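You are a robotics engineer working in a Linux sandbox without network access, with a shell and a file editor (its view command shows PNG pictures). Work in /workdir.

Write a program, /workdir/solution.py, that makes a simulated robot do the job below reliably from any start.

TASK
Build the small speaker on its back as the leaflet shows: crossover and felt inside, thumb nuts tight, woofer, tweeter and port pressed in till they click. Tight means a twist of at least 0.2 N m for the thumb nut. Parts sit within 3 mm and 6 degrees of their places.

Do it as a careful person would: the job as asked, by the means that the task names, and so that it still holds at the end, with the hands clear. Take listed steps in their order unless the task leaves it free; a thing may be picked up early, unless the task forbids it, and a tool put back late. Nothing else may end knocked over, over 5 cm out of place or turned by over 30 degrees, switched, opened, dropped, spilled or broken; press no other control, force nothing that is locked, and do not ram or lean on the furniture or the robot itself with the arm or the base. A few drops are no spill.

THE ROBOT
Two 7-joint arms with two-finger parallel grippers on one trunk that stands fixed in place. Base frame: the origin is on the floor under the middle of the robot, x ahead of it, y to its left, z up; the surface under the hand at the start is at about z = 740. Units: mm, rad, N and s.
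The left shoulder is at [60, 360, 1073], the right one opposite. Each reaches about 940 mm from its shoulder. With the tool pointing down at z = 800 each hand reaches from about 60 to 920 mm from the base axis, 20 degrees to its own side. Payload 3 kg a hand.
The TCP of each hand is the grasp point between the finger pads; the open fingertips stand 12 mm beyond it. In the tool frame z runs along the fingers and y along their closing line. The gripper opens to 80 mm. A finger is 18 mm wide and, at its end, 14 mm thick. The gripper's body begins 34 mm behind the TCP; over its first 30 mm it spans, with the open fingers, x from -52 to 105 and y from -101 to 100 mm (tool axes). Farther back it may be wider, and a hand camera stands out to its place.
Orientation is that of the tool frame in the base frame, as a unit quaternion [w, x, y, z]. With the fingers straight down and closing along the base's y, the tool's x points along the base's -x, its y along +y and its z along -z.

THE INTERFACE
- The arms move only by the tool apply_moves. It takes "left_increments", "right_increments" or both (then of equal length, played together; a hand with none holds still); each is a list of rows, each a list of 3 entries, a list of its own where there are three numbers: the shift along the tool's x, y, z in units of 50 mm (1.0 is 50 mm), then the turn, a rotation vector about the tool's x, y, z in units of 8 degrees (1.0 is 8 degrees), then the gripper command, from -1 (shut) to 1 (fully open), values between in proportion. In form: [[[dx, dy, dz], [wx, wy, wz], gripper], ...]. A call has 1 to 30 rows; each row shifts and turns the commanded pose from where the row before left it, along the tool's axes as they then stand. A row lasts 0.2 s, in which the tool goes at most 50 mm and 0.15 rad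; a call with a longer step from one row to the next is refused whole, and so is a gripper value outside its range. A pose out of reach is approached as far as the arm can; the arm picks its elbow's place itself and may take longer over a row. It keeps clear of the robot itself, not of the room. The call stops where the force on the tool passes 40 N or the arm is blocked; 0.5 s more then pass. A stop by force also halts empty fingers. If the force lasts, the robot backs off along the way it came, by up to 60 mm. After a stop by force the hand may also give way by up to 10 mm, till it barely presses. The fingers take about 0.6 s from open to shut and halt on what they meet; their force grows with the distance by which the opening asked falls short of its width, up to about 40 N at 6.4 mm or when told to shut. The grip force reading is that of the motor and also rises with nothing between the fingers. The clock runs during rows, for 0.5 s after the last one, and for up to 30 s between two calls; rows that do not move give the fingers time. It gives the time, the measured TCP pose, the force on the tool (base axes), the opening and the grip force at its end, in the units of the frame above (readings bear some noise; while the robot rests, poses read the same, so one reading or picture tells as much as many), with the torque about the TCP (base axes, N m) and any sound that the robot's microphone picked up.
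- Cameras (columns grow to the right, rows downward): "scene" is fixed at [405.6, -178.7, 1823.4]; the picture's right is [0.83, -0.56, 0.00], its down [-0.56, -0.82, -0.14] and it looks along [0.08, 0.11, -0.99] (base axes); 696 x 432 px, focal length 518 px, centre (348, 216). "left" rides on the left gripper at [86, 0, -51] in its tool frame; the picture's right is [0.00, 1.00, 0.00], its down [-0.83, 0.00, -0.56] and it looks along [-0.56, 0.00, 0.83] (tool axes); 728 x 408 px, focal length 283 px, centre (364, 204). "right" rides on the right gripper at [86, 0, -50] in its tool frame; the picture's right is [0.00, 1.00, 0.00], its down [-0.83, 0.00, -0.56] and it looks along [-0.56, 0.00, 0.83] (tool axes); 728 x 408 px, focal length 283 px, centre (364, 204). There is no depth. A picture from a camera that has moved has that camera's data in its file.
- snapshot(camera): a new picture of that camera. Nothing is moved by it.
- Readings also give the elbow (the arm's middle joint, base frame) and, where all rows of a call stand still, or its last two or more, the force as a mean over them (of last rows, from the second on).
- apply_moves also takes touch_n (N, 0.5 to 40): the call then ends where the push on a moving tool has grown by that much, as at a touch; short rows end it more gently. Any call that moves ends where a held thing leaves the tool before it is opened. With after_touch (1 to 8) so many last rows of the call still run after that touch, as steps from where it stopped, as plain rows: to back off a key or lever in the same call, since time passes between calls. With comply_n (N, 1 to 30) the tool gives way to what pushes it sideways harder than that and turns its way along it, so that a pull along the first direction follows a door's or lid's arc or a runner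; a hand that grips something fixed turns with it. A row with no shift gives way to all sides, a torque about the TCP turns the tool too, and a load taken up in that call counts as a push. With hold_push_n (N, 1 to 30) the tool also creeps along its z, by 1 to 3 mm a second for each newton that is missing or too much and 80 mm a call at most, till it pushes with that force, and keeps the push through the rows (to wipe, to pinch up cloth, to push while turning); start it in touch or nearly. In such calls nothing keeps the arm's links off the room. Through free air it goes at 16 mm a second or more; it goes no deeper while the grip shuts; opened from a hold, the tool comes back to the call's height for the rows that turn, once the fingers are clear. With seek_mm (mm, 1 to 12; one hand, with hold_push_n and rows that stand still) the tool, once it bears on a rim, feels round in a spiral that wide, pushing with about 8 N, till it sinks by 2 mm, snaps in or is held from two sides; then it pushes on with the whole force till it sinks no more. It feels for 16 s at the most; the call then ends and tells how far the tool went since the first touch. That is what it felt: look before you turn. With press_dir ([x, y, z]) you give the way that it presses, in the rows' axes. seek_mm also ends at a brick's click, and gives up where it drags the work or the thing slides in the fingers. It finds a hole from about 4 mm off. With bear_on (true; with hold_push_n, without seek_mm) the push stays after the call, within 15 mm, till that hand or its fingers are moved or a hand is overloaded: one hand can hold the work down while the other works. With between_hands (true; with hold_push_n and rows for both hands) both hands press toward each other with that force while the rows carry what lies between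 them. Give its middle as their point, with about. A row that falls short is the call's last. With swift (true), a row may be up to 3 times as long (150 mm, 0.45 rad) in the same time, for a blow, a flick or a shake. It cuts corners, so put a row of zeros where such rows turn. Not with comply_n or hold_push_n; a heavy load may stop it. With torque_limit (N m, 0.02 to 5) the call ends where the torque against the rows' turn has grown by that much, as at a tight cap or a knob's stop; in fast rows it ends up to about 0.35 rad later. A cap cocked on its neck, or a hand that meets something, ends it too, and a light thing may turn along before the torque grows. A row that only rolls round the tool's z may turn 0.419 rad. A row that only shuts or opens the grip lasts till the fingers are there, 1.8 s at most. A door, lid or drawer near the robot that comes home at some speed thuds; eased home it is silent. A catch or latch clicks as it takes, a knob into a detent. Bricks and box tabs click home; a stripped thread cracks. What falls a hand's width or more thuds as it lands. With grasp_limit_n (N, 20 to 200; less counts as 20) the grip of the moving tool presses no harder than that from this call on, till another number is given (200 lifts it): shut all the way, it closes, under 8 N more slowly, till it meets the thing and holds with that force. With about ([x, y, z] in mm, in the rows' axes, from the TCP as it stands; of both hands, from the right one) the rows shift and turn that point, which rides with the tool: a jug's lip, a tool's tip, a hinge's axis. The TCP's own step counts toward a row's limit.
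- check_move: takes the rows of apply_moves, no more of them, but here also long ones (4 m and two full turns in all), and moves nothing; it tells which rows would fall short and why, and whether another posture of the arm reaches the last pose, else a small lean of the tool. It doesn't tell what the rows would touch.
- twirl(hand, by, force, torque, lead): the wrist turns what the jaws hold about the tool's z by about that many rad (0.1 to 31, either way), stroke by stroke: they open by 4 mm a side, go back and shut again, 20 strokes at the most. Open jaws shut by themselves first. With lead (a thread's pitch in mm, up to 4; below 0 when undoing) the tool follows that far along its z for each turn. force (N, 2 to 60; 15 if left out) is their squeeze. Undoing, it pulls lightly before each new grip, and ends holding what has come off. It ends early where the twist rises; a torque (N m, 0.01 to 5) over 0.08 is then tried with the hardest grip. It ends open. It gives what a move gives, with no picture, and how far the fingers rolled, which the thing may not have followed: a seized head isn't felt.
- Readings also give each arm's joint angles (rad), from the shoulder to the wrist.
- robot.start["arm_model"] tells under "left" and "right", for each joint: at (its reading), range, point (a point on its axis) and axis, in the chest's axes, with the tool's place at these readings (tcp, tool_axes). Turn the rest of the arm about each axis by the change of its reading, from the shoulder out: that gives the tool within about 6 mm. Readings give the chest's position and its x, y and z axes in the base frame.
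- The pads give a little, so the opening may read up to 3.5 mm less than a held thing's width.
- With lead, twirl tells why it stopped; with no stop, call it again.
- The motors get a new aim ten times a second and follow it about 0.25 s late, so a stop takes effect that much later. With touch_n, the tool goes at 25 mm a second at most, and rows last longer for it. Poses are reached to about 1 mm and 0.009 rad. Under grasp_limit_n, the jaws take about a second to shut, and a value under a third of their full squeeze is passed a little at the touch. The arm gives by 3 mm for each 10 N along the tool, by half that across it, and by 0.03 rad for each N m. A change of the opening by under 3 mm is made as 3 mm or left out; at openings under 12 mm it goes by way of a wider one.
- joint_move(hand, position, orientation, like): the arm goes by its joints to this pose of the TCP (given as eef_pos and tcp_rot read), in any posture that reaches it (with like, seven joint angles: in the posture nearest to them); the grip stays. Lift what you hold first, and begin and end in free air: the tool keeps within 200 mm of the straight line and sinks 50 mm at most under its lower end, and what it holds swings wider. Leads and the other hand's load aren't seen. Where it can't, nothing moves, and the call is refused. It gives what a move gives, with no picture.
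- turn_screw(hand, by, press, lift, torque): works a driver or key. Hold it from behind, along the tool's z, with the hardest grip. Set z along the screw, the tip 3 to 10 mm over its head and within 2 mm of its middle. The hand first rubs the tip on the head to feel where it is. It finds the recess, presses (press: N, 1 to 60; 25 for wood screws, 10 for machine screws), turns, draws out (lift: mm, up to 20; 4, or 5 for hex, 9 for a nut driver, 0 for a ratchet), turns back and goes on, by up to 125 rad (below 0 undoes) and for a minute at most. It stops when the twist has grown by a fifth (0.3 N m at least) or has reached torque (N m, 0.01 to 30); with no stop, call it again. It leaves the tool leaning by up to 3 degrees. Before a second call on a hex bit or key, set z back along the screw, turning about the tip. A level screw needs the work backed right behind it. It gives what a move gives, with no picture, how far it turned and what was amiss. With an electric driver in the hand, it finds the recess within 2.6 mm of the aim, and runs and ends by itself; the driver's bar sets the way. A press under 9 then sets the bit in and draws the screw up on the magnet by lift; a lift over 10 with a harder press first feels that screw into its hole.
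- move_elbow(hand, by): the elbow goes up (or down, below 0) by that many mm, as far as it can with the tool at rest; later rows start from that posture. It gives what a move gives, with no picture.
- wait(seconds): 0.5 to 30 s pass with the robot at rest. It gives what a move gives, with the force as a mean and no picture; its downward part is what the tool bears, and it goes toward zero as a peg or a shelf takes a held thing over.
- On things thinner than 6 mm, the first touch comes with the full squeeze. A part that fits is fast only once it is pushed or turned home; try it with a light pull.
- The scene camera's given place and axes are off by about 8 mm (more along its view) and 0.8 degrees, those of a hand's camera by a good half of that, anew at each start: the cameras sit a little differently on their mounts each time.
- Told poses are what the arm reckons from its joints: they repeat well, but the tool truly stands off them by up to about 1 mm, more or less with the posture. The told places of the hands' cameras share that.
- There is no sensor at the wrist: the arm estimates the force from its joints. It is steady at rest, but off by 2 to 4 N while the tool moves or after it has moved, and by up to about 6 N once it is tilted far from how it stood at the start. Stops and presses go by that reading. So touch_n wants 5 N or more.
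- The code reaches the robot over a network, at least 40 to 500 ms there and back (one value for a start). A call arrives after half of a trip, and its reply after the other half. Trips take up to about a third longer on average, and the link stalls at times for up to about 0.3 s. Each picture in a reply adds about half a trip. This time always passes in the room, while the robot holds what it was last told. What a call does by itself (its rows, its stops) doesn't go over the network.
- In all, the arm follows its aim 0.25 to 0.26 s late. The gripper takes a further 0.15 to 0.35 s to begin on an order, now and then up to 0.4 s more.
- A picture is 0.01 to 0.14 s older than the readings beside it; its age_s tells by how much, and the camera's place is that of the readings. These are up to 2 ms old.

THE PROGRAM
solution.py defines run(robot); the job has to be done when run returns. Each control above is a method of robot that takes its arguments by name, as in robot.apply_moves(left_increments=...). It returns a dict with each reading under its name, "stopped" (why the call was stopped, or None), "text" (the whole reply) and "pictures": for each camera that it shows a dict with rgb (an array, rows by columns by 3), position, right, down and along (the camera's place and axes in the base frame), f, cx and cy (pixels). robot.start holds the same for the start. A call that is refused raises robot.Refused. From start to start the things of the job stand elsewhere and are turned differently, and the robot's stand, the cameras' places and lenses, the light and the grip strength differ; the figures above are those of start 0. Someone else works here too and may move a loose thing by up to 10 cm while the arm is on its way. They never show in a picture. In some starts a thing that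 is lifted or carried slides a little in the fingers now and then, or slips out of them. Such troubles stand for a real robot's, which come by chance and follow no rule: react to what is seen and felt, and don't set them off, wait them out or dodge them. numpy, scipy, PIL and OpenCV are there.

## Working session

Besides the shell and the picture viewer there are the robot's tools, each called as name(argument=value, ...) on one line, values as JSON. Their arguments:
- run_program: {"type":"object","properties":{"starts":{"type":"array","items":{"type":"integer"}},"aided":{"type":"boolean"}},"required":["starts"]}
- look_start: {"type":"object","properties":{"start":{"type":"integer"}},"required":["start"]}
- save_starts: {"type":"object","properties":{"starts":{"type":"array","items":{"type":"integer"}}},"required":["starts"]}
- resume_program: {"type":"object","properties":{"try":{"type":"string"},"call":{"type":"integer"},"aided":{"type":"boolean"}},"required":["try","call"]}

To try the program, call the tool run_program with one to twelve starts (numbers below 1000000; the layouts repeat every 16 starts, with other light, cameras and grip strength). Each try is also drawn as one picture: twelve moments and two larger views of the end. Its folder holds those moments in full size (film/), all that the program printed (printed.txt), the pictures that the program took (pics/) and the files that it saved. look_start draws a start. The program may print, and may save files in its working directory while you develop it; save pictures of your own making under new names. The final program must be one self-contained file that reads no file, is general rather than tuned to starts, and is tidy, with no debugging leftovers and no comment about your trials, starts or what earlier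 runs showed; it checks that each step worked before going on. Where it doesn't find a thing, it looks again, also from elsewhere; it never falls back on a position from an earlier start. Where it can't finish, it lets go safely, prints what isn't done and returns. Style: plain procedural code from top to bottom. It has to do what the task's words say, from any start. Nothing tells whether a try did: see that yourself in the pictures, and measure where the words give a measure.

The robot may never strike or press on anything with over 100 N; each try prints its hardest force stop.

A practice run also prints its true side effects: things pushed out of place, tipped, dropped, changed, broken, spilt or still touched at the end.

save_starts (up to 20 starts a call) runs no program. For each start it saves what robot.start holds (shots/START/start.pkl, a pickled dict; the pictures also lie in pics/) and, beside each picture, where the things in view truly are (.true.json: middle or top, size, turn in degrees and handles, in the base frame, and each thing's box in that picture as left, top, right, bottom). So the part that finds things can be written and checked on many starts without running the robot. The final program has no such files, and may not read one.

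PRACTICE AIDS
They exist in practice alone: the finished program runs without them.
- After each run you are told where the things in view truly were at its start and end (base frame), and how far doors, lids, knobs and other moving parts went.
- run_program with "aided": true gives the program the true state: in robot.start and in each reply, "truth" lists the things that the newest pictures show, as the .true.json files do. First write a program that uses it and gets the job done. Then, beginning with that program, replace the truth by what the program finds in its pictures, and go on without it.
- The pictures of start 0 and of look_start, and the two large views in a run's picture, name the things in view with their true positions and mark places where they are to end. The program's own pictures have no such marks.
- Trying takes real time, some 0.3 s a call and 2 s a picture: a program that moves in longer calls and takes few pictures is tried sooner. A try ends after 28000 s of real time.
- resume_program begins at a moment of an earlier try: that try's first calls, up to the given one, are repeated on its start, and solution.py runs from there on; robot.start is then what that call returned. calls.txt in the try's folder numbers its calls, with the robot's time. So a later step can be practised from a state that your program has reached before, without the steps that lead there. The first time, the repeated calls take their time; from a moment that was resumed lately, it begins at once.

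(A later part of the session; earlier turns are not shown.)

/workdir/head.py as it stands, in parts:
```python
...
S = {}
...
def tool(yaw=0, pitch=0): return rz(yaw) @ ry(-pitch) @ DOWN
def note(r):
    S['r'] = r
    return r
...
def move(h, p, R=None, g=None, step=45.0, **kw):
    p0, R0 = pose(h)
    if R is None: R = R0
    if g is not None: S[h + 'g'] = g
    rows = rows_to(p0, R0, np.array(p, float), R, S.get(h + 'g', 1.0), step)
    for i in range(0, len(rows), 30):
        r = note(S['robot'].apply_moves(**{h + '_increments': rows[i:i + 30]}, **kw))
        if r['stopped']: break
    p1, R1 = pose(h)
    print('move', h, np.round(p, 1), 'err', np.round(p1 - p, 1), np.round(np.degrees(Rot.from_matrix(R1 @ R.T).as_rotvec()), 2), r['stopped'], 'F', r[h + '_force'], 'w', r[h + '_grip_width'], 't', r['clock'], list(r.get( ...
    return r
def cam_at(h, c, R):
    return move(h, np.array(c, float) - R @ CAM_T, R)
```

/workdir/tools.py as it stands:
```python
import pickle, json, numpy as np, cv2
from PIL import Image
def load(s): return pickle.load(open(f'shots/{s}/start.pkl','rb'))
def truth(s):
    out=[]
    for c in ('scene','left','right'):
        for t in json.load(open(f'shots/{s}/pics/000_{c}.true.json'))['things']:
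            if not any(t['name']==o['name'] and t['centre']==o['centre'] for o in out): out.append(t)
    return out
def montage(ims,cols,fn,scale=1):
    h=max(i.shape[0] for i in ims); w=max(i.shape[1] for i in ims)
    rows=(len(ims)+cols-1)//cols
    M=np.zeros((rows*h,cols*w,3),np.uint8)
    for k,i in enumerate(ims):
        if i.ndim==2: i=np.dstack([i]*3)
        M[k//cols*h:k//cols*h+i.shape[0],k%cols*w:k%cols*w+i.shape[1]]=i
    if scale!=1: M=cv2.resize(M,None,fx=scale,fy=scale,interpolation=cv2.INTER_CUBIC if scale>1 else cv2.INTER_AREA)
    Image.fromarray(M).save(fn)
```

run_program(starts=[0], aided=true)

```text
start 0: the program ran to its end; ended at 15 s after 15 calls; force stops 0; side effects: none; picture: runs/003_start0/film.png
truly, at the start (base frame, mm): speaker cabinet middle [621.0, -91.0, 789.0], turned -89.0 degrees; crossover board middle [608.0, 63.0, 754.0], turned 95.0 degrees; felt block middle [777.0, 34.0, 753.0], turned -25.0 degrees; baffle board middle [713.0, -259.0, 766.0], turned -102.0 degrees; woofer middle [779.0, -108.0, 759.0], turned -8.0 degrees; tweeter middle [688.0, 144.0, 752.0], turned -95.0 degrees; port tube middle [375.0, 70.0, 758.0], turned 104.0 degrees; thumb nut middle [699.0, 58.0, 747.0], turned 177.0 degrees; thumb nut middle [491.0, -257.0, 747.0], turned -178.0 degrees; thumb nut middle [478.0, -179.0, 747.0], turned -108.0 degrees; thumb nut middle [566.0, -258.0, 747.0], turned 108.0 degrees; metal valve middle [703.0, 245.0, 779.0], turned -90.0 degrees; transformer module middle [765.0, 245.0, 780.0], turned -90.0 degrees; short glass valve middle [641.0, 305.0, 788.0], turned -90.0 degrees; tall glass valve middle [765.0, 305.0, 802.0], turned -90.0 degrees; transformer module middle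 [703.0, 305.0, 775.0], turned -90.0 degrees
truly, at the end (base frame, mm): speaker cabinet middle [621.0, -91.0, 789.0], turned -89.0 degrees; crossover board middle [608.0, 63.0, 754.0], turned 95.0 degrees; felt block middle [777.0, 34.0, 753.0], turned -25.0 degrees; baffle board middle [713.0, -259.0, 766.0], turned -102.0 degrees; woofer middle [779.0, -108.0, 759.0], turned -8.0 degrees; tweeter middle [688.0, 144.0, 752.0], turned -95.0 degrees; port tube middle [375.0, 70.0, 758.0], turned 104.0 degrees; thumb nut middle [699.0, 58.0, 747.0], turned 177.0 degrees; thumb nut middle [491.0, -257.0, 747.0], turned -178.0 degrees; thumb nut middle [478.0, -179.0, 747.0], turned -108.0 degrees; thumb nut middle [566.0, -258.0, 747.0], turned 108.0 degrees; baffle rest middle [692.0, -255.0, 751.0], turned -102.0 degrees; leaflet middle [934.0, -100.0, 873.0], turned -90.0 degrees; short glass valve middle [641.0, 305.0, 788.0], turned -90.0 degrees; control knob middle [572.0, 328.0, 754.0], turned -90.0 degrees; control knob middle [572.0, 375.0, 754.0], turned -90.0 degrees
0], 'yaw': -102.0, 'tilt': 0, 'foot_top_z': [762.0, 771.0]}, {'name': 'woofer', 'centre': [779.0, -108.0, 759.0], 'size': [58.0, 58.0, 38.0], 'yaw': -8.0, 'tilt': 0, 'foot_top_z': [740.0, 778.0]}, {'name': 'tweeter', 'centre': [688.0, 144.0, 752.0], 'size': [42.0, 42.0, 24.0], 'yaw': -95.0, 'tilt': 0, 'foot_top_z': [740.0, 764.0]}, {'name': 'port tube', 'centre': [375.0, 70.0, 758.0], 'size': [31.0, 31.0, 36.0], 'yaw': 104.0, 'tilt': 0, 'foot_top_z': [740.0, 776.0]}, {'name': 'thumb nut', 'centre': [699.0, 58.0, 747.0], 'size': [25.0, 25.0, 14.0], 'yaw': 177.0, 'tilt': 0, 'foot_top_z': [740.0, 754.0]}, {'name': 'thumb nut', 'centre': [491.0, -257.0, 747.0], 'size': [25.0, 25.0, 14.0], 'yaw':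 -178.0, 'tilt': 0, 'foot_top_z': [740.0, 754.0]}, {'name': 'thumb nut', 'centre': [478.0, -179.0, 747.0], 'size': [25.0, 25.0, 14.0], 'yaw': -108.0, 'tilt': 0, 'foot_top_z': [740.0, 754.0]}, {'name': 'thumb nut', 'centre': [566.0, -258.0, 747.0], 'size': [25.0, 25.0, 14.0], 'yaw': 108.0, 'tilt': 0, 'foot_top_z': [740.0, 754.0]}, {'name': 'leaflet', 'centre': [934.0, -100.0, 873.0], 'size': [420.0, 193.0, 265.0], 'yaw': -90.0, 'tilt': 0, 'foot_top_z': [740.0, 1005.0]}, {'name': 'short glass valve', 'centre': [641.0, 305.0, 788.0], 'size': [32.0, 32.0, 84.0], 'yaw': -90.0, 'tilt': 0, 'foot_top_z': [746.0, 829.0]}, {'name': 'control knob', 'centre': [572.0, 328.0, 754.0], 'size': [27.0, 26.0, 20.0], 'yaw': -90.0, 'tilt': 0, 'foot_top_z': [744.0, 764.0]}, {'name': 'control knob', 'centre': [572.0, 375.0, 754.0], 'size': [27.0, 26.0, 20.0], 'yaw': -90.0, 'tilt': 0, 'foot_top_z': [744.0, 764.0]}, {'name': 'control knob', 'centre': [572.0, 281.0, 754.0], 'size': [27.0, 26.0, 20.0], 'yaw': -90.0, 'tilt': 0, 'foot_top_z': [744.0, 764.0]}]}
taken
dict_keys(['stopped', 'text', 'taken', 'truth', 'pictures'])
move right [869.7   0.  991. ] err [ 0.4 -0.2  2. ] [ 0.14 -0.32 -0.08] None F [-1.2, 0.8, -0.7] w 80.0 t 6.4 []
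move right [ 869.7 -190.   991. ] err [ 0.4  0.1 -0.8] [ 0.33 -0.47  0.09] None F [-0.2, 2.3, -1.0] w 80.0 t 8.1 []
move right [ 834.7 -190.   921. ] err [-0.1 -1.1 -0.2] [ 0.03  0.15 -0.11] None F [-1.2, 0.5, -1.3] w 80.0 t 9.3 []
move right [834.7   0.  921. ] err [-0.5  0.6 -0.5] [-0.31  0.15  0.27] None F [-0.6, 1.8, -1.2] w 80.0 t 11.2 []
move right [ 726.  -100.   969.5] err [-0.2  0.3 -0.1] [ 0.23 -0.11 -0.34] None F [0.5, 2.4, -2.2] w 80.0 t 12.9 []
move right [663.1 -90.  910. ] err [-0.2  0.  -0.6] [0.03 0.19 0.11] None F [0.0, 1.4, -2.0] w 80.0 t 14.8 []
```

```bash
cd /workdir; ls -R runs/003_start0; head -c 2500 runs/003_start0/printed.txt; cat runs/003_start0/calls.txt | cut -c1-200; python3 -c "
from tools import *
import glob
f=sorted(glob.glob('runs/003_start0/pics/*right.png'));print(f)
ims=[np.array(Image.open(x).convert('RGB'))[::-1,::-1] for x in f]
montage(ims[-7:-1],2,'tmp/m0.png')
"
```

```text
runs/003_start0:
calls.txt
film
film.png
pics
printed.txt
solution.py

runs/003_start0/film:
00_0s.png
01_0s.png
02_6s.png
03_6s.png
04_6s.png
05_6s.png
06_13s.png
07_13s.png
08_13s.png
09_13s.png
10_15s.png
11_15s.png

runs/003_start0/pics:
000_left.json
000_left.png
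000_right.json
000_right.png
000_scene.json
000_scene.png
003_right.json
003_right.png
006_right.json
006_right.png
008_right.json
008_right.png
010_right.json
010_right.png
012_right.json
012_right.png
015_right.json
015_right.png
017_right.json
017_right.png
/workdir/runs/003_start0 ['Refused', '__class__', '__delattr__', '__dict__', '__dir__', '__doc__', '__eq__', '__firstlineno__', '__format__', '__ge__', '__getattr__', '__getattribute__', '__getstate__', '__gt__', '__hash__', '__init__', '__init_subclass__', '__le__', '__lt__', '__module__', '__ne__', '__new__', '__reduce__', '__reduce_ex__', '__repr__', '__setattr__', '__sizeof__', '__static_attributes__', '__str__', '__subclasshook__', '__weakref__', '_answer', '_n', 'start']
move left [ 520  330 1060] err [ 1.  -0.8  0.2] [ 0.   -0.11  0.  ] None F [-0.1, 0.4, -0.4] w 80.0 t 2.4 []
move right [ 739.7 -100.  1021. ] err [-0.3  0.2  0.3] [-0.22  0.4  -0.06] None F [-0.6, 0.9, -1.1] w 80.0 t 4.6 []
clock: 4.6
left_eef_pos: [520.9, 328.5, 1060.5]
left_tcp_rot: [0.001, 0.0, 1.0, 0.0]
left_force: [-0.7, 0.3, -0.3]
left_wrist_torque: [-0.16, -0.03, 0.1]
left_grip_width: 80.0
left_finger_force: 0.0
left_joint angles: [0.08, -0.244, -0.012, 2.37, -0.003, 1.014, 0.072]
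left_elbow: [64.1, 360.9, 1399.9]
right_eef_pos: [739.4, -99.8, 1021.3]
right_tcp_rot: [0.264, 0.0, 0.965, -0.002]
right_force: [-0.6, 0.9, -1.1]
right_wrist_torque: [0.07, -0.37, 0.18]
right_grip_width: 80.0
right_finger_force: 0.1
right_joint angles: [0.29, 0.405, 0.093, 1.81, -0.504, 0.473, 0.764]
right_elbow: [249.1, -296.1, 1331.0]
right joints allow a turn about the tool's z of: [2.269, -4.712]
chest position: [-0.1, -0.2, 1073.1]
chest axes: [[1.0, 0.0, 0.0001], [0.0, 1.0, 0.0002], [-0.0001, -0.0002, 1.0]]
{'stopped': None, 'clock': 4.6, 'left_eef_pos': [520.9, 328.5, 1060.5], 'left_tcp_rot': [0.001, 0.0, 1.0, 0.0], 'left_force': [-0.7, 0.3, -0.3], 'left_wrist_torque': [-0.16, -0.03, 0.1], 'left_grip_width': 80.0, 'left_finger_force': 0.0, 'left_joint angles': [0.08, -0.244, -0.012, 2.37, -0.003, 1.014, 0.072], 'left_elbow': [64.1, 360.9, 1399.9], 'right_eef_pos': [739.4, -99.8, 1021.3], 'right_tcp_rot': [0.264, 0.0, 0.965, -0.002], 'right_force': [-0.6, 0.9, -1.1], 'right_wrist_torque': [0.07, -0.37, 0.18], 'right_grip_width': 80.0, 'right_finger_force': 0.1, 'right_joint angles': [0.29, 0.405, 0.093, 1.81, -0.504, 0.473, 0.764], 'right_elbow': [249.1, -296.1, 1331.0], "right joints allow a turn about the tool's z of": [2.269, -4.712], 'chest position': [-0.1, -0.2, 1073.1], 'chest axes': [[1.0, 0.0, 0.0001], [0.0, 1.0, 0.0002], [-0.0001, -0.0002, 1.0]], 'truth': [{'name': 'speaker cabinet', 'centre': [621.0, -91.0, 789.0], 'size': [124.0, 208.0, 99.0], 'yaw': -89.0, 'tilt': 0, 'foot_top_z':1 2.4 s apply_moves
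2 4.6 s apply_moves
3 4.7 s snapshot
4 6.4 s apply_moves
5 6.5 s snapshot
6 8.1 s apply_moves
7 8.2 s snapshot
8 9.3 s apply_moves
9 9.4 s snapshot
10 11.2 s apply_moves
11 11.3 s snapshot
12 12.9 s apply_moves
13 13.0 s snapshot
14 14.8 s apply_moves
15 14.9 s snapshot
['runs/003_start0/pics/000_right.png', 'runs/003_start0/pics/003_right.png', 'runs/003_start0/pics/006_right.png', 'runs/003_start0/pics/008_right.png', 'runs/003_start0/pics/010_right.png', 'runs/003_start0/pics/012_right.png', 'runs/003_start0/pics/015_right.png', 'runs/003_start0/pics/017_right.png']
```

View /workdir/tmp/m0.png

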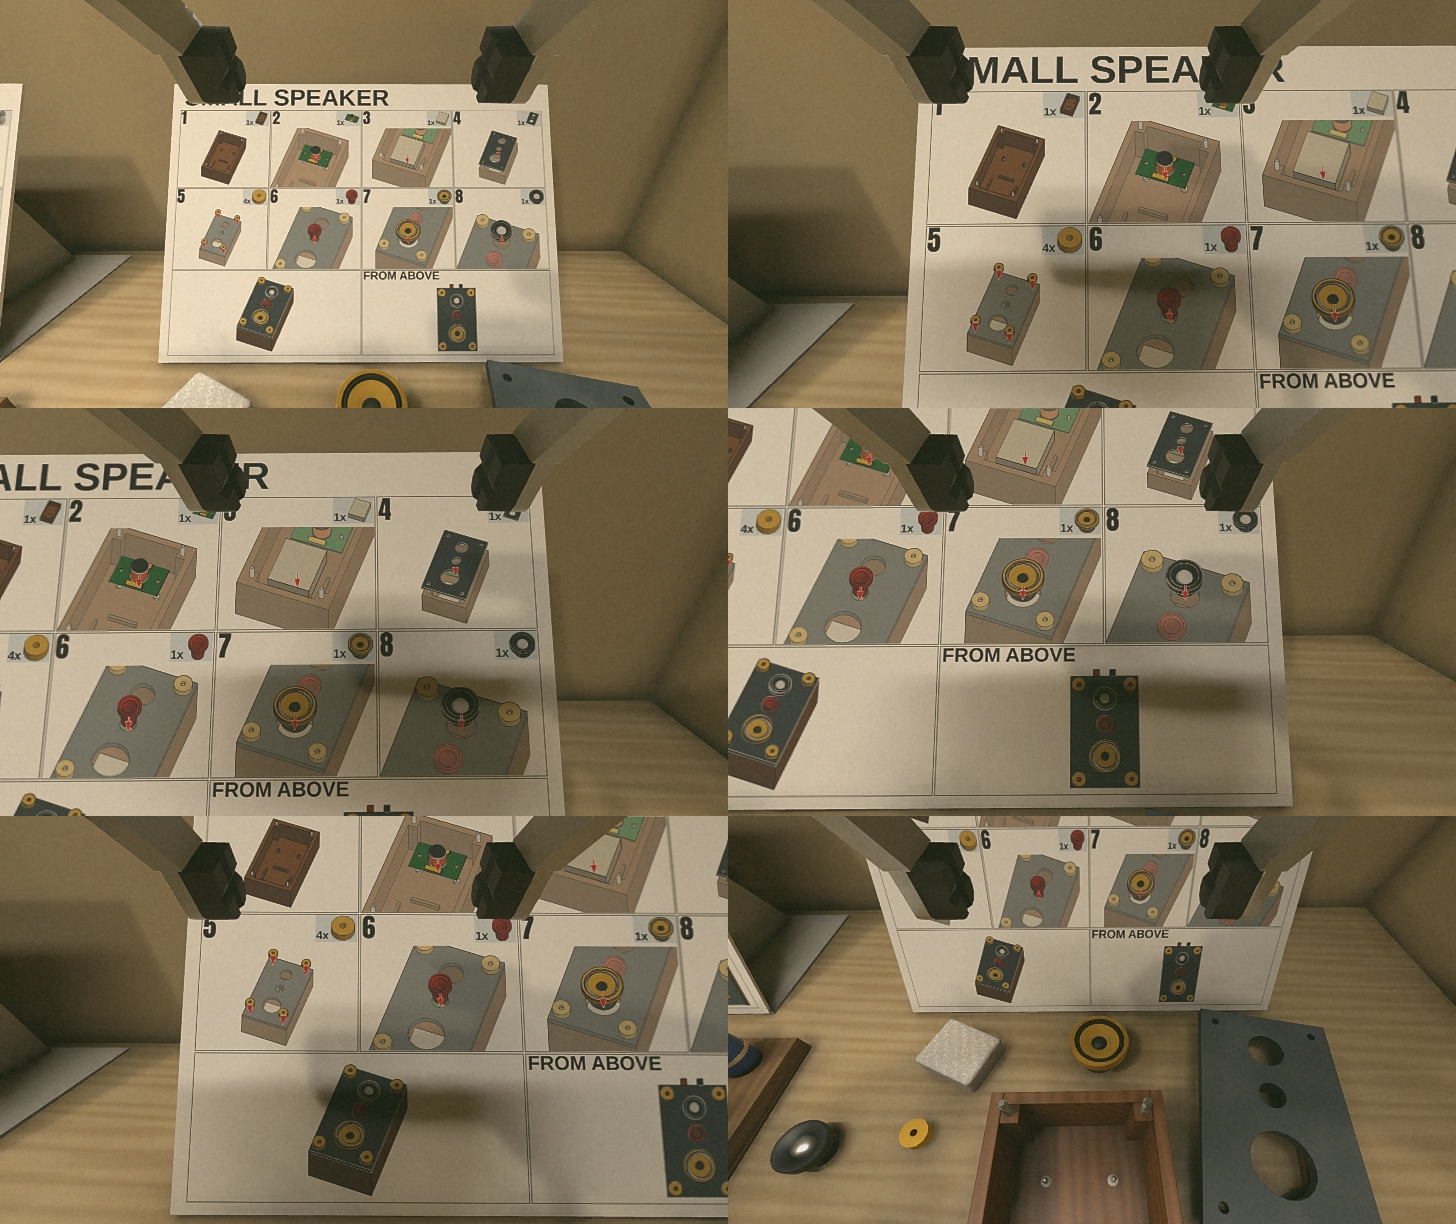

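View /workdir/runs/003_start0/film.png

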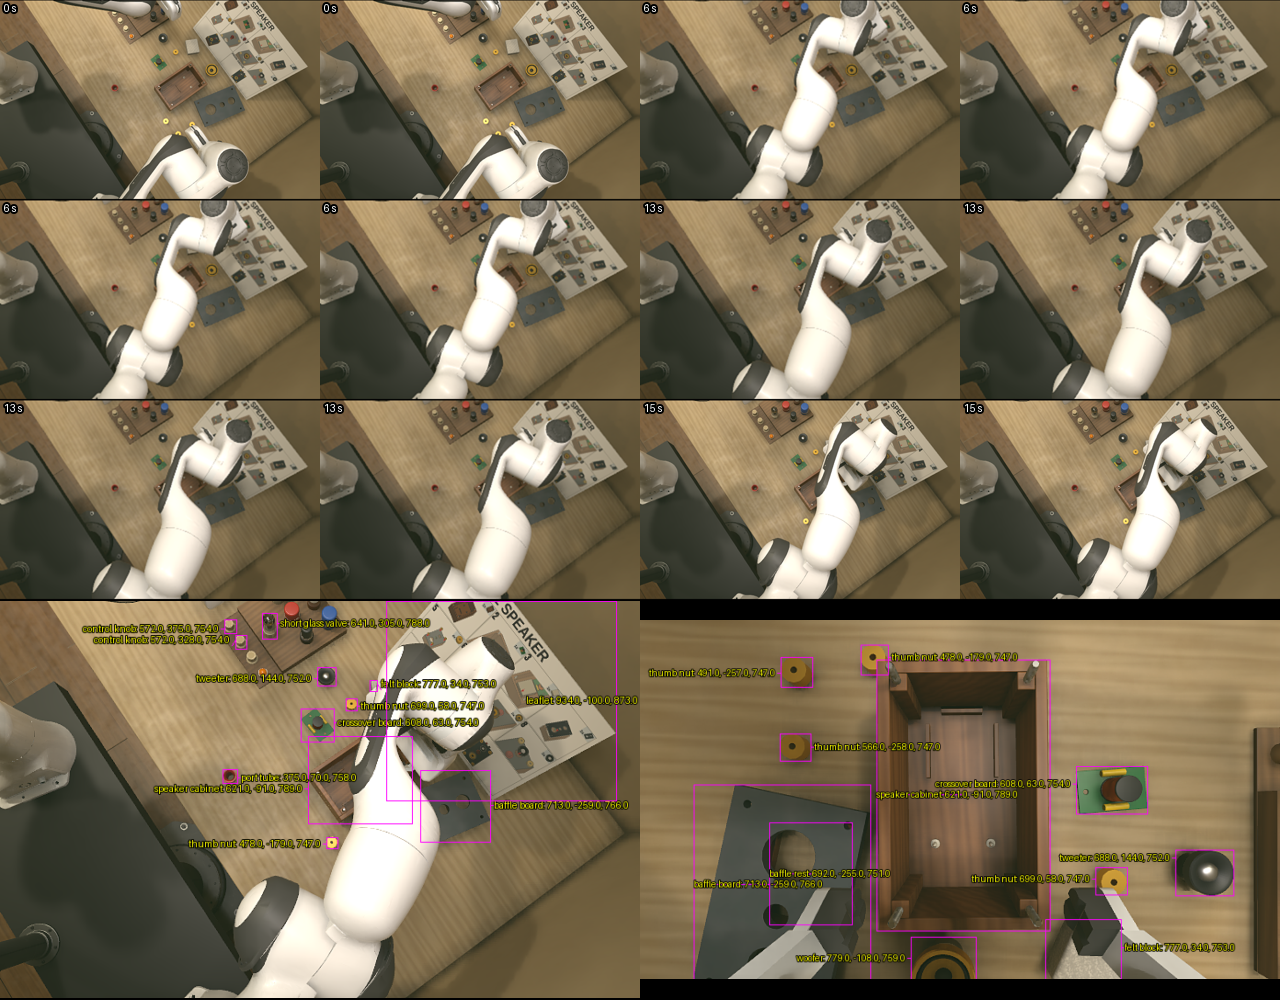

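```bash
cd /workdir; sed -i "s/, list(r.get('pictures', {})))/)/" head.py; cat >> head.py <<'E'
def view(h, target, dist, yaw=0, pitch=0):
    R = tool(yaw, pitch)
    along = R @ np.array([-0.56, 0, 0.83])
    cam_at(h, np.array(target, float) - dist * along, R)
    return S['robot'].snapshot(camera=h)
E
cat head.py > solution.py; cat >> solution.py <<'E'

def run(robot):
    S['robot'] = robot; note(robot.start)
    move('left', [450, 400, 1060], tool())
    r=view('right', [621, -91, 790], 190, 0, -34)
    print([t for t in r['truth'] if 'rest' in t['name']])
    view('right', [660, -91, 780], 190, 0, 0)
    view('right', [621, -91, 790], 200, 60, 0)
    view('right', [621, -91, 790], 230, 60, 20)
    move('right', [600, -200, 980], tool())
    view('right', [713, -259, 771], 180, 0, -34)
    view('right', [713, -259, 771], 190, 0, 0)
    move('right', [600, -200, 950], tool())
    view('right', [566, -258, 750], 110, 0, 0)
    view('right', [566, -258, 750], 130, 0, 25)
    move('right', [450, -100, 950], tool())
    view('right', [375, 70, 760], 125, 45, 0)
    view('right', [375, 70, 760], 135, 45, 30)
    move('right', [450, -100, 950], tool())
    move('right', [450, -350, 1000], tool())
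    move('left', [550, 100, 950], tool())
    view('left', [608, 63, 760], 140, 0, -25)
    view('left', [608, 63, 760], 135, 0, 0)
    view('left', [608, 63, 760], 150, 0, 25)
    move('left', [620, 100, 950], tool())
    view('left', [688, 144, 760], 160, 0, 0)
    view('left', [688, 144, 760], 170, 0, 25)
    move('left', [620, 60, 950], tool())
    view('left', [779, -108, 760], 210, -60, 10)
    view('left', [779, -108, 760], 180, -70, 25)
    move('left', [620, 60, 950], tool())
E
```

```text
(no output)
```

run_program(starts=[0], aided=true)

```text
start 0: the program ran to its end; ended at 50 s after 44 calls; force stops 0; side effects: none; picture: runs/004_start0/film.png
truly, at the start (base frame, mm): speaker cabinet middle [621.0, -91.0, 789.0], turned -89.0 degrees; crossover board middle [608.0, 63.0, 754.0], turned 95.0 degrees; felt block middle [777.0, 34.0, 753.0], turned -25.0 degrees; baffle board middle [713.0, -259.0, 766.0], turned -102.0 degrees; woofer middle [779.0, -108.0, 759.0], turned -8.0 degrees; tweeter middle [688.0, 144.0, 752.0], turned -95.0 degrees; port tube middle [375.0, 70.0, 758.0], turned 104.0 degrees; thumb nut middle [699.0, 58.0, 747.0], turned 177.0 degrees; thumb nut middle [491.0, -257.0, 747.0], turned -178.0 degrees; thumb nut middle [478.0, -179.0, 747.0], turned -108.0 degrees; thumb nut middle [566.0, -258.0, 747.0], turned 108.0 degrees; metal valve middle [703.0, 245.0, 779.0], turned -90.0 degrees; transformer module middle [765.0, 245.0, 780.0], turned -90.0 degrees; short glass valve middle [641.0, 305.0, 788.0], turned -90.0 degrees; tall glass valve middle [765.0, 305.0, 802.0], turned -90.0 degrees; transformer module middle [703.0, 305.0, 775.0], turned -90.0 degrees
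truly, at the end (base frame, mm): speaker cabinet middle [621.0, -91.0, 789.0], turned -89.0 degrees; crossover board middle [608.0, 63.0, 754.0], turned 95.0 degrees; felt block middle [777.0, 34.0, 753.0], turned -25.0 degrees; baffle board middle [713.0, -259.0, 766.0], turned -102.0 degrees; woofer middle [779.0, -108.0, 759.0], turned -8.0 degrees; tweeter middle [688.0, 144.0, 752.0], turned -95.0 degrees; port tube middle [375.0, 70.0, 758.0], turned 104.0 degrees; thumb nut middle [699.0, 58.0, 747.0], turned 177.0 degrees; thumb nut middle [491.0, -257.0, 747.0], turned -178.0 degrees; thumb nut middle [478.0, -179.0, 747.0], turned -108.0 degrees; thumb nut middle [566.0, -258.0, 747.0], turned 108.0 degrees; metal valve middle [703.0, 245.0, 779.0], turned -90.0 degrees; transformer module middle [765.0, 245.0, 780.0], turned -90.0 degrees; tall glass valve middle [765.0, 305.0, 802.0], turned -90.0 degrees; valve rack middle [670.0, 305.0, 750.0], turned -90.0 degrees; control knob middle [572.0, 328.0, 754.0], turned -90.0 degrees
600 -200  980] err [-0.8  0.5  0.7] [-0.11  0.11 -0.34] None F [-0.3, 2.9, -1.7] w 80.0 t 12.7
move right [ 756.  -259.   861.3] err [-14.1   5.7  10.6] [ 0.04 -3.51 -0.25] None F [-1.2, 1.9, -1.9] w 80.0 t 15.0
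move right [ 692.6 -259.   878.2] err [-0.5 -0.5 -0.1] [0.   0.46 0.46] None F [0.7, 2.4, -0.7] w 80.0 t 16.8
move right [ 600 -200  950] err [-0.2  0.6  0.2] [ 0.   -0.11 -0.11] None F [0.2, 2.8, -0.4] w 80.0 t 18.3
move right [ 590.4 -258.   790.8] err [ 0.4 -0.1  0.8] [ 0.11  0.   -0.11] None F [-0.2, 1.6, -0.3] w 80.0 t 19.7
move right [ 553.7 -258.   807.6] err [-0.4 -0.1 -0.3] [0.22 0.18 0.05] None F [-0.9, 0.7, -1.1] w 80.0 t 21.3
move right [ 450 -100  950] err [-0.6  0.6 -1.7] [-0.34 -0.11  0.11] None F [-0.5, 1.0, -1.7] w 80.0 t 23.2
move right [386.3  81.3 813.2] err [1.3 0.7 0.6] [-0.36 -0.03  0.03] None F [0.6, 1.1, -0.8] w 80.0 t 25.0
move right [359.6  54.6 818.5] err [-0.6 -0.3  0.2] [ 0.53 -0.02 -0.06] None F [-0.4, 1.2, -1.2] w 80.0 t 26.8
move right [ 450 -100  950] err [-0.1 -0.2  0. ] [ 0.    0.   -0.34] None F [-0.5, 1.5, -1.2] w 80.0 t 28.9
move right [ 450 -350 1000] err [  0.1  84.7 -17.8] [-0.23  0.11  0.34] stopped in row 6 (right hand): the arm was blocked (forearm on something outside); the commanded pose is now the measured one F [-1.4, 2.2, -0.7] w 80.0 t 30.6
move left [550 100 950] err [ 0.5 -0.9 -0.4] [0.11 0.11 0.  ] None F [-0.9, 0.4, -1.3] w 80.0 t 32.8
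move left [642.7  63.  816.3] err [-1.  -0.1  1.9] [-0.41 -0.18 -0.26] None F [0.9, 0.1, 0.5] w 80.0 t 34.2
move left [618.4  63.  821.6] err [ 1.   0.3 -0.5] [ 0.34 -0.23  0.34] None F [-0.3, -0.5, -2.5] w 80.0 t 35.7
move left [578.5  63.  827.9] err [-0.6  0.3  0.3] [-0.22  0.04 -0.05] None F [-0.9, 0.1, -1.2] w 80.0 t 37.3
move left [620 100 950] err [-0.2 -0.3 -0.7] [ 0.    0.   -0.23] None F [-1.2, -0.4, -0.8] w 80.0 t 39.0
move left [684.4 144.  842.3] err [ 0.4  0.9 -0.1] [0.11 0.34 0.23] None F [0.3, -2.0, -2.4] w 80.0 t 40.3
move left [641.4 144.  838.2] err [ 0.  -0.9  0.3] [-0.14 -0.41  0.09] None F [-1.0, 0.1, -2.1] w 80.0 t 41.9
move left [620  60 950] err [-0.5  0.4 -0.2] [ 0.46  0.23 -0.23] None F [0.6, -0.1, -2.4] w 80.0 t 43.4
move left [752.7 -62.4 876.4] err [ 0.  -0.9 -0.2] [-0.26  0.07 -0.25] None F [-1.7, -1.4, -2.9] w 80.0 t 45.7
move left [760.1 -56.1 843.4] err [1.  0.3 0.3] [ 0.25 -0.26  0.09] None F [-1.0, -0.6, -1.7] w 80.0 t 47.2
move left [620  60 950] err [-0.4 -0.4  0.1] [-0.34  0.23  0.46] None F [-0.5, -0.1, -1.4] w 80.0 t 50.0
```

```bash
cd /workdir; head -c 1500 runs/004_start0/printed.txt; python3 -c "
from tools import *
import glob
f=sorted(glob.glob('runs/004_start0/pics/*.png'))[3:];print(f)
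ims=[np.array(Image.open(x).convert('RGB'))[::-1,::-1] for x in f]
montage(ims[:6],2,'tmp/m0.png')
montage([i[40:330,200:528] for i in ims[6:]],4,'tmp/m1.png',1.4)
"
```

```text
move left [ 450  400 1060] err [ 0.4  0.  -0.1] [-0.11 -0.23 -0.11] None F [0.6, -0.9, -1.8] w 80.0 t 2.3
move right [664.  -91.  890.3] err [-0.4 -0.2 -0.7] [-0.11 -0.03  0.03] None F [0.1, 1.1, -1.2] w 80.0 t 4.8
[{'name': 'baffle rest', 'centre': [692.0, -255.0, 751.0], 'size': [100.0, 121.0, 22.0], 'yaw': -102.0, 'tilt': 0, 'foot_top_z': [740.0, 762.0]}]
move right [639.6 -91.  887.2] err [ 0.5 -0.3  0.2] [ 0.11  0.11 -0.34] None F [0.0, 2.1, -0.2] w 80.0 t 6.5
move right [ 608.  -113.5  905.5] err [-0.2  0.7  0.9] [-0.3  -0.17  0.67] None F [0.2, 2.1, -0.8] w 80.0 t 8.9
move right [ 576.9 -167.4  907.3] err [ 0.4 -1.  -0.9] [ 0.23 -0.08 -0.14] None F [-1.0, 2.0, -0.9] w 80.0 t 10.3
move right [ 600 -200  980] err [-0.8  0.5  0.7] [-0.11  0.11 -0.34] None F [-0.3, 2.9, -1.7] w 80.0 t 12.7
move right [ 756.  -259.   861.3] err [-14.1   5.7  10.6] [ 0.04 -3.51 -0.25] None F [-1.2, 1.9, -1.9] w 80.0 t 15.0
move right [ 692.6 -259.   878.2] err [-0.5 -0.5 -0.1] [0.   0.46 0.46] None F [0.7, 2.4, -0.7] w 80.0 t 16.8
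move right [ 600 -200  950] err [-0.2  0.6  0.2] [ 0.   -0.11 -0.11] None F [0.2, 2.8, -0.4] w 80.0 t 18.3
move right [ 590.4 -258.   790.8] err [ 0.4 -0.1  0.8] [ 0.11  0.   -0.11] None F [-0.2, 1.6, -0.3] w 80.0 t 19.7
move right [ 553.7 -258.   807.6] err [-0.4 -0.1 -0.3] [0.22 0.18 0.05] None F [-0.9, 0.7, -1.1] w 80.0 t 21.3
move right [ 450 -100  950] err [-0.6  0.6 -1.7] [-0.34 -0.11  0.11] None F [-0.5, 1.0, -1.7] w 80.0 t 23.2
move right [386.3  81.3 813.2['runs/004_start0/pics/003_right.png', 'runs/004_start0/pics/006_right.png', 'runs/004_start0/pics/008_right.png', 'runs/004_start0/pics/010_right.png', 'runs/004_start0/pics/014_right.png', 'runs/004_start0/pics/016_right.png', 'runs/004_start0/pics/020_right.png', 'runs/004_start0/pics/022_right.png', 'runs/004_start0/pics/026_right.png', 'runs/004_start0/pics/028_right.png', 'runs/004_start0/pics/034_left.png', 'runs/004_start0/pics/037_left.png', 'runs/004_start0/pics/039_left.png', 'runs/004_start0/pics/042_left.png', 'runs/004_start0/pics/045_left.png', 'runs/004_start0/pics/048_left.png', 'runs/004_start0/pics/051_left.png']
```

View /workdir/tmp/m0.png

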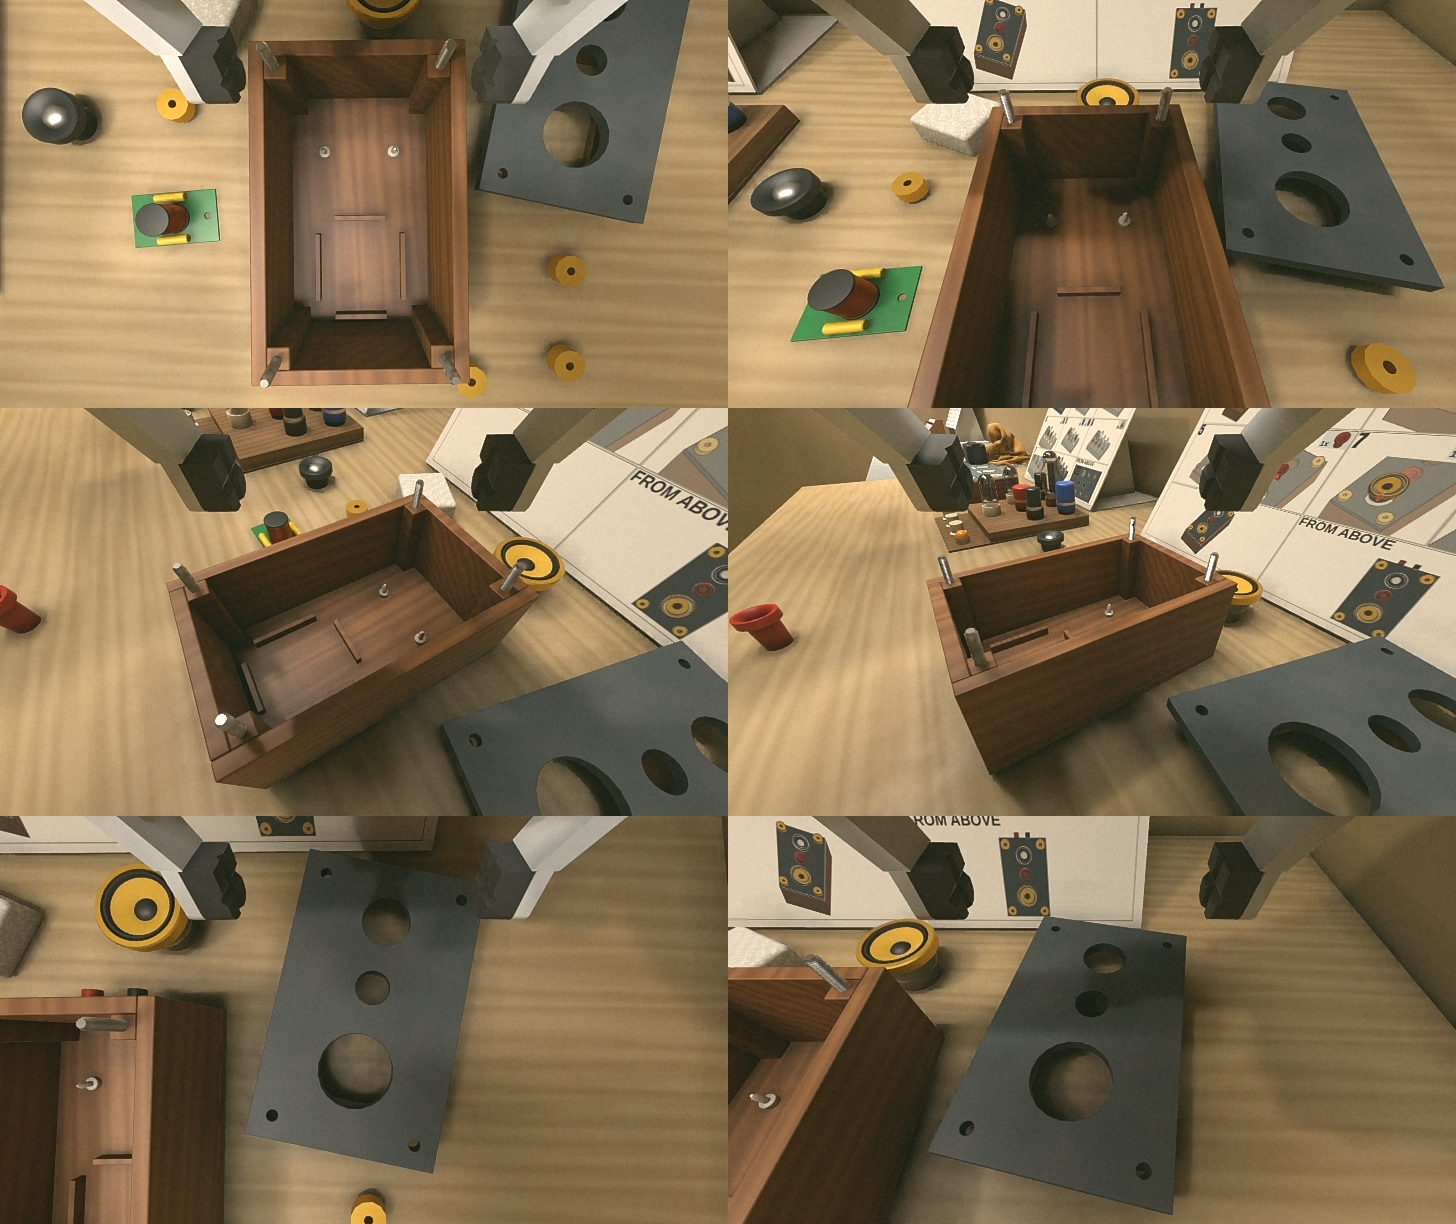

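View /workdir/tmp/m1.png

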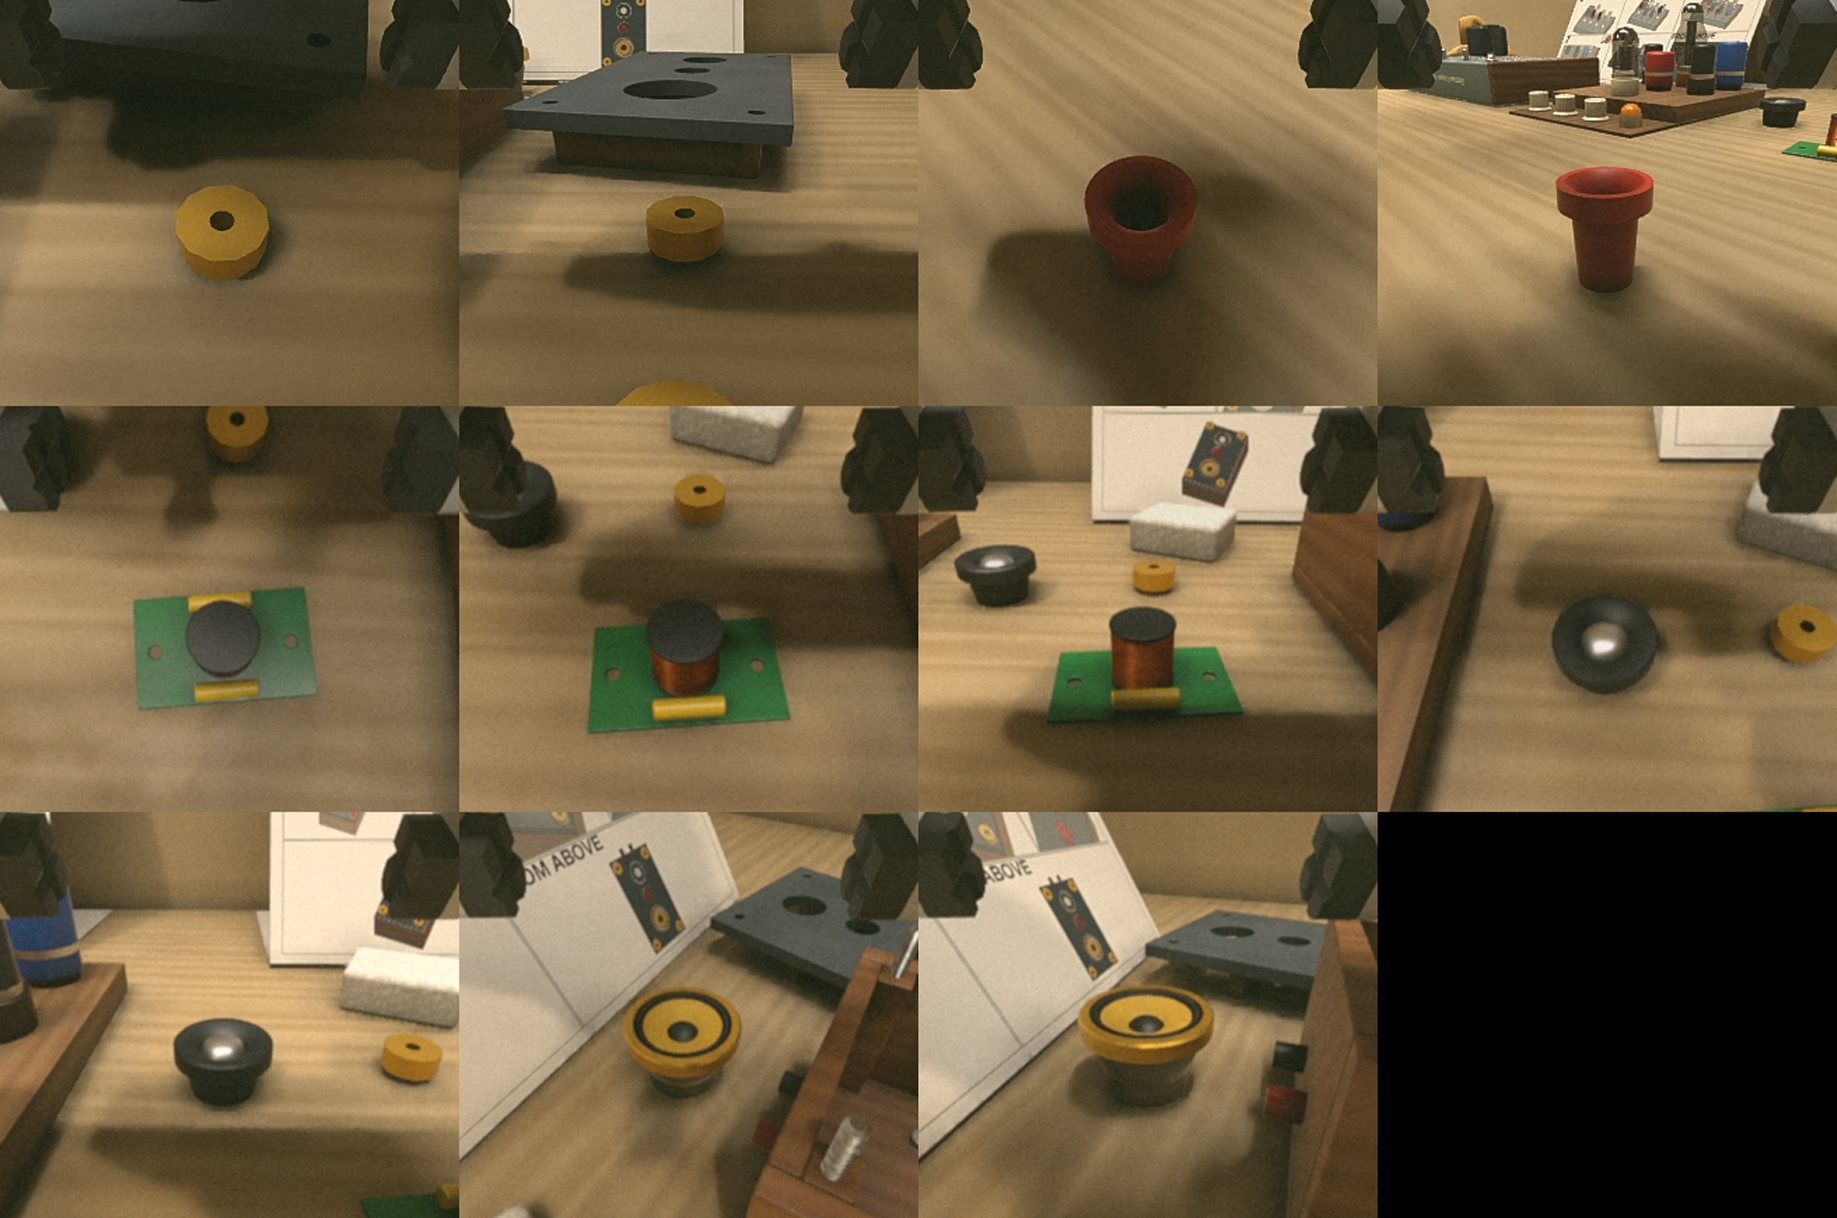

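View /workdir/runs/004_start0/film.png

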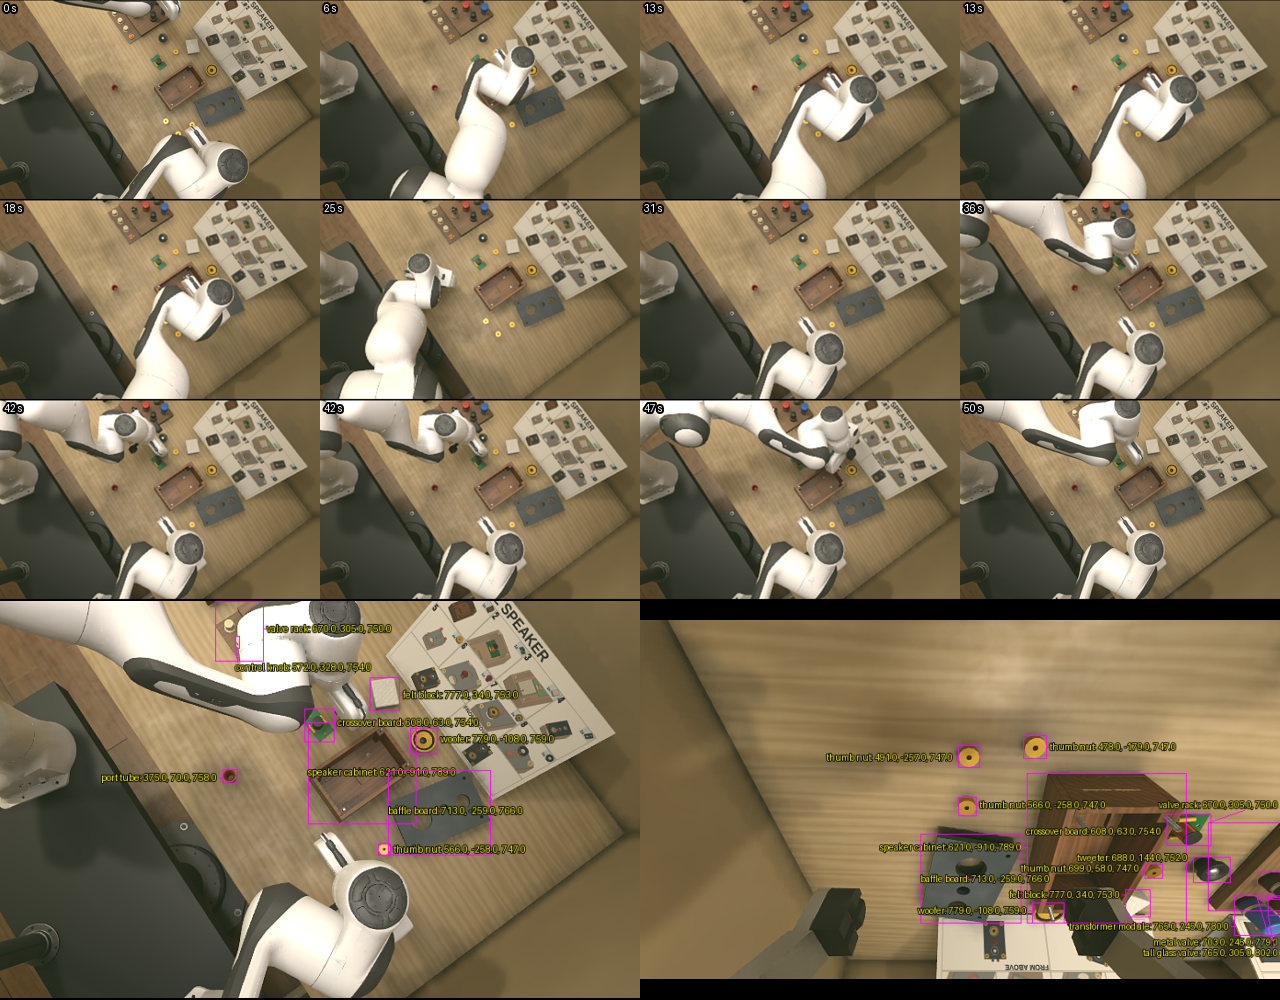

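```bash
cd /workdir; sed -i "s/'t', r\['clock'\])/'t', r['clock'], 'elb', r[h+'_elbow'], r[h+'_joint angles'])/" head.py; cat >> head.py <<'E'
import pickle
def keep(r, name):
    S.setdefault('keep', []).append((name, {k: v for k, v in r.items() if k != 'text'}, {k: v for k, v in S['r'].items() if k not in ('text', 'pictures')}))
    return r
def dump():
    pickle.dump(S['keep'], open('keep.pkl', 'wb'))
E
cat head.py > solution.py; cat >> solution.py <<'E'

def run(robot):
    S['robot'] = robot; note(robot.start)
    T = {t['name']: t for t in robot.start['truth']}
    c = np.array(T['speaker cabinet']['centre']); b = np.array(T['baffle board']['centre'])
    move('left', [400, 420, 1100], tool())
    t = np.array([650, -170, 770.])
    for yaw, pitch, d in ((0, 0, 300), (60, 0, 280), (60, -20, 260), (0, -20, 250), (-50, -15, 260), (-50, 10, 290), (0, 20, 310)):
        keep(view('right', t, d, yaw, pitch), 'right')
    move('right', [450, -100, 950], tool())
    view('right', [375, 70, 760], 225, 45, 0)
    view('right', [375, 70, 760], 235, 45, 30)
    move('right', [450, -100, 950], tool())
    r = note(robot.move_elbow(hand='right', by=100)); print(r['right_elbow'], r['right_joint angles'], r['stopped'])
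    move('right', [400, -350, 1100], tool())
    keep(robot.snapshot(camera='scene'), 'scene')
    t = np.array([650, 150, 770.])
    for yaw, pitch, d in ((0, 0, 300), (-60, 0, 280), (-60, -20, 260), (0, -20, 250), (50, -15, 260), (50, 10, 290), (0, 20, 310)):
        keep(view('left', t, d, yaw, pitch), 'left')
    dump()
E
```

```text
(no output)
```

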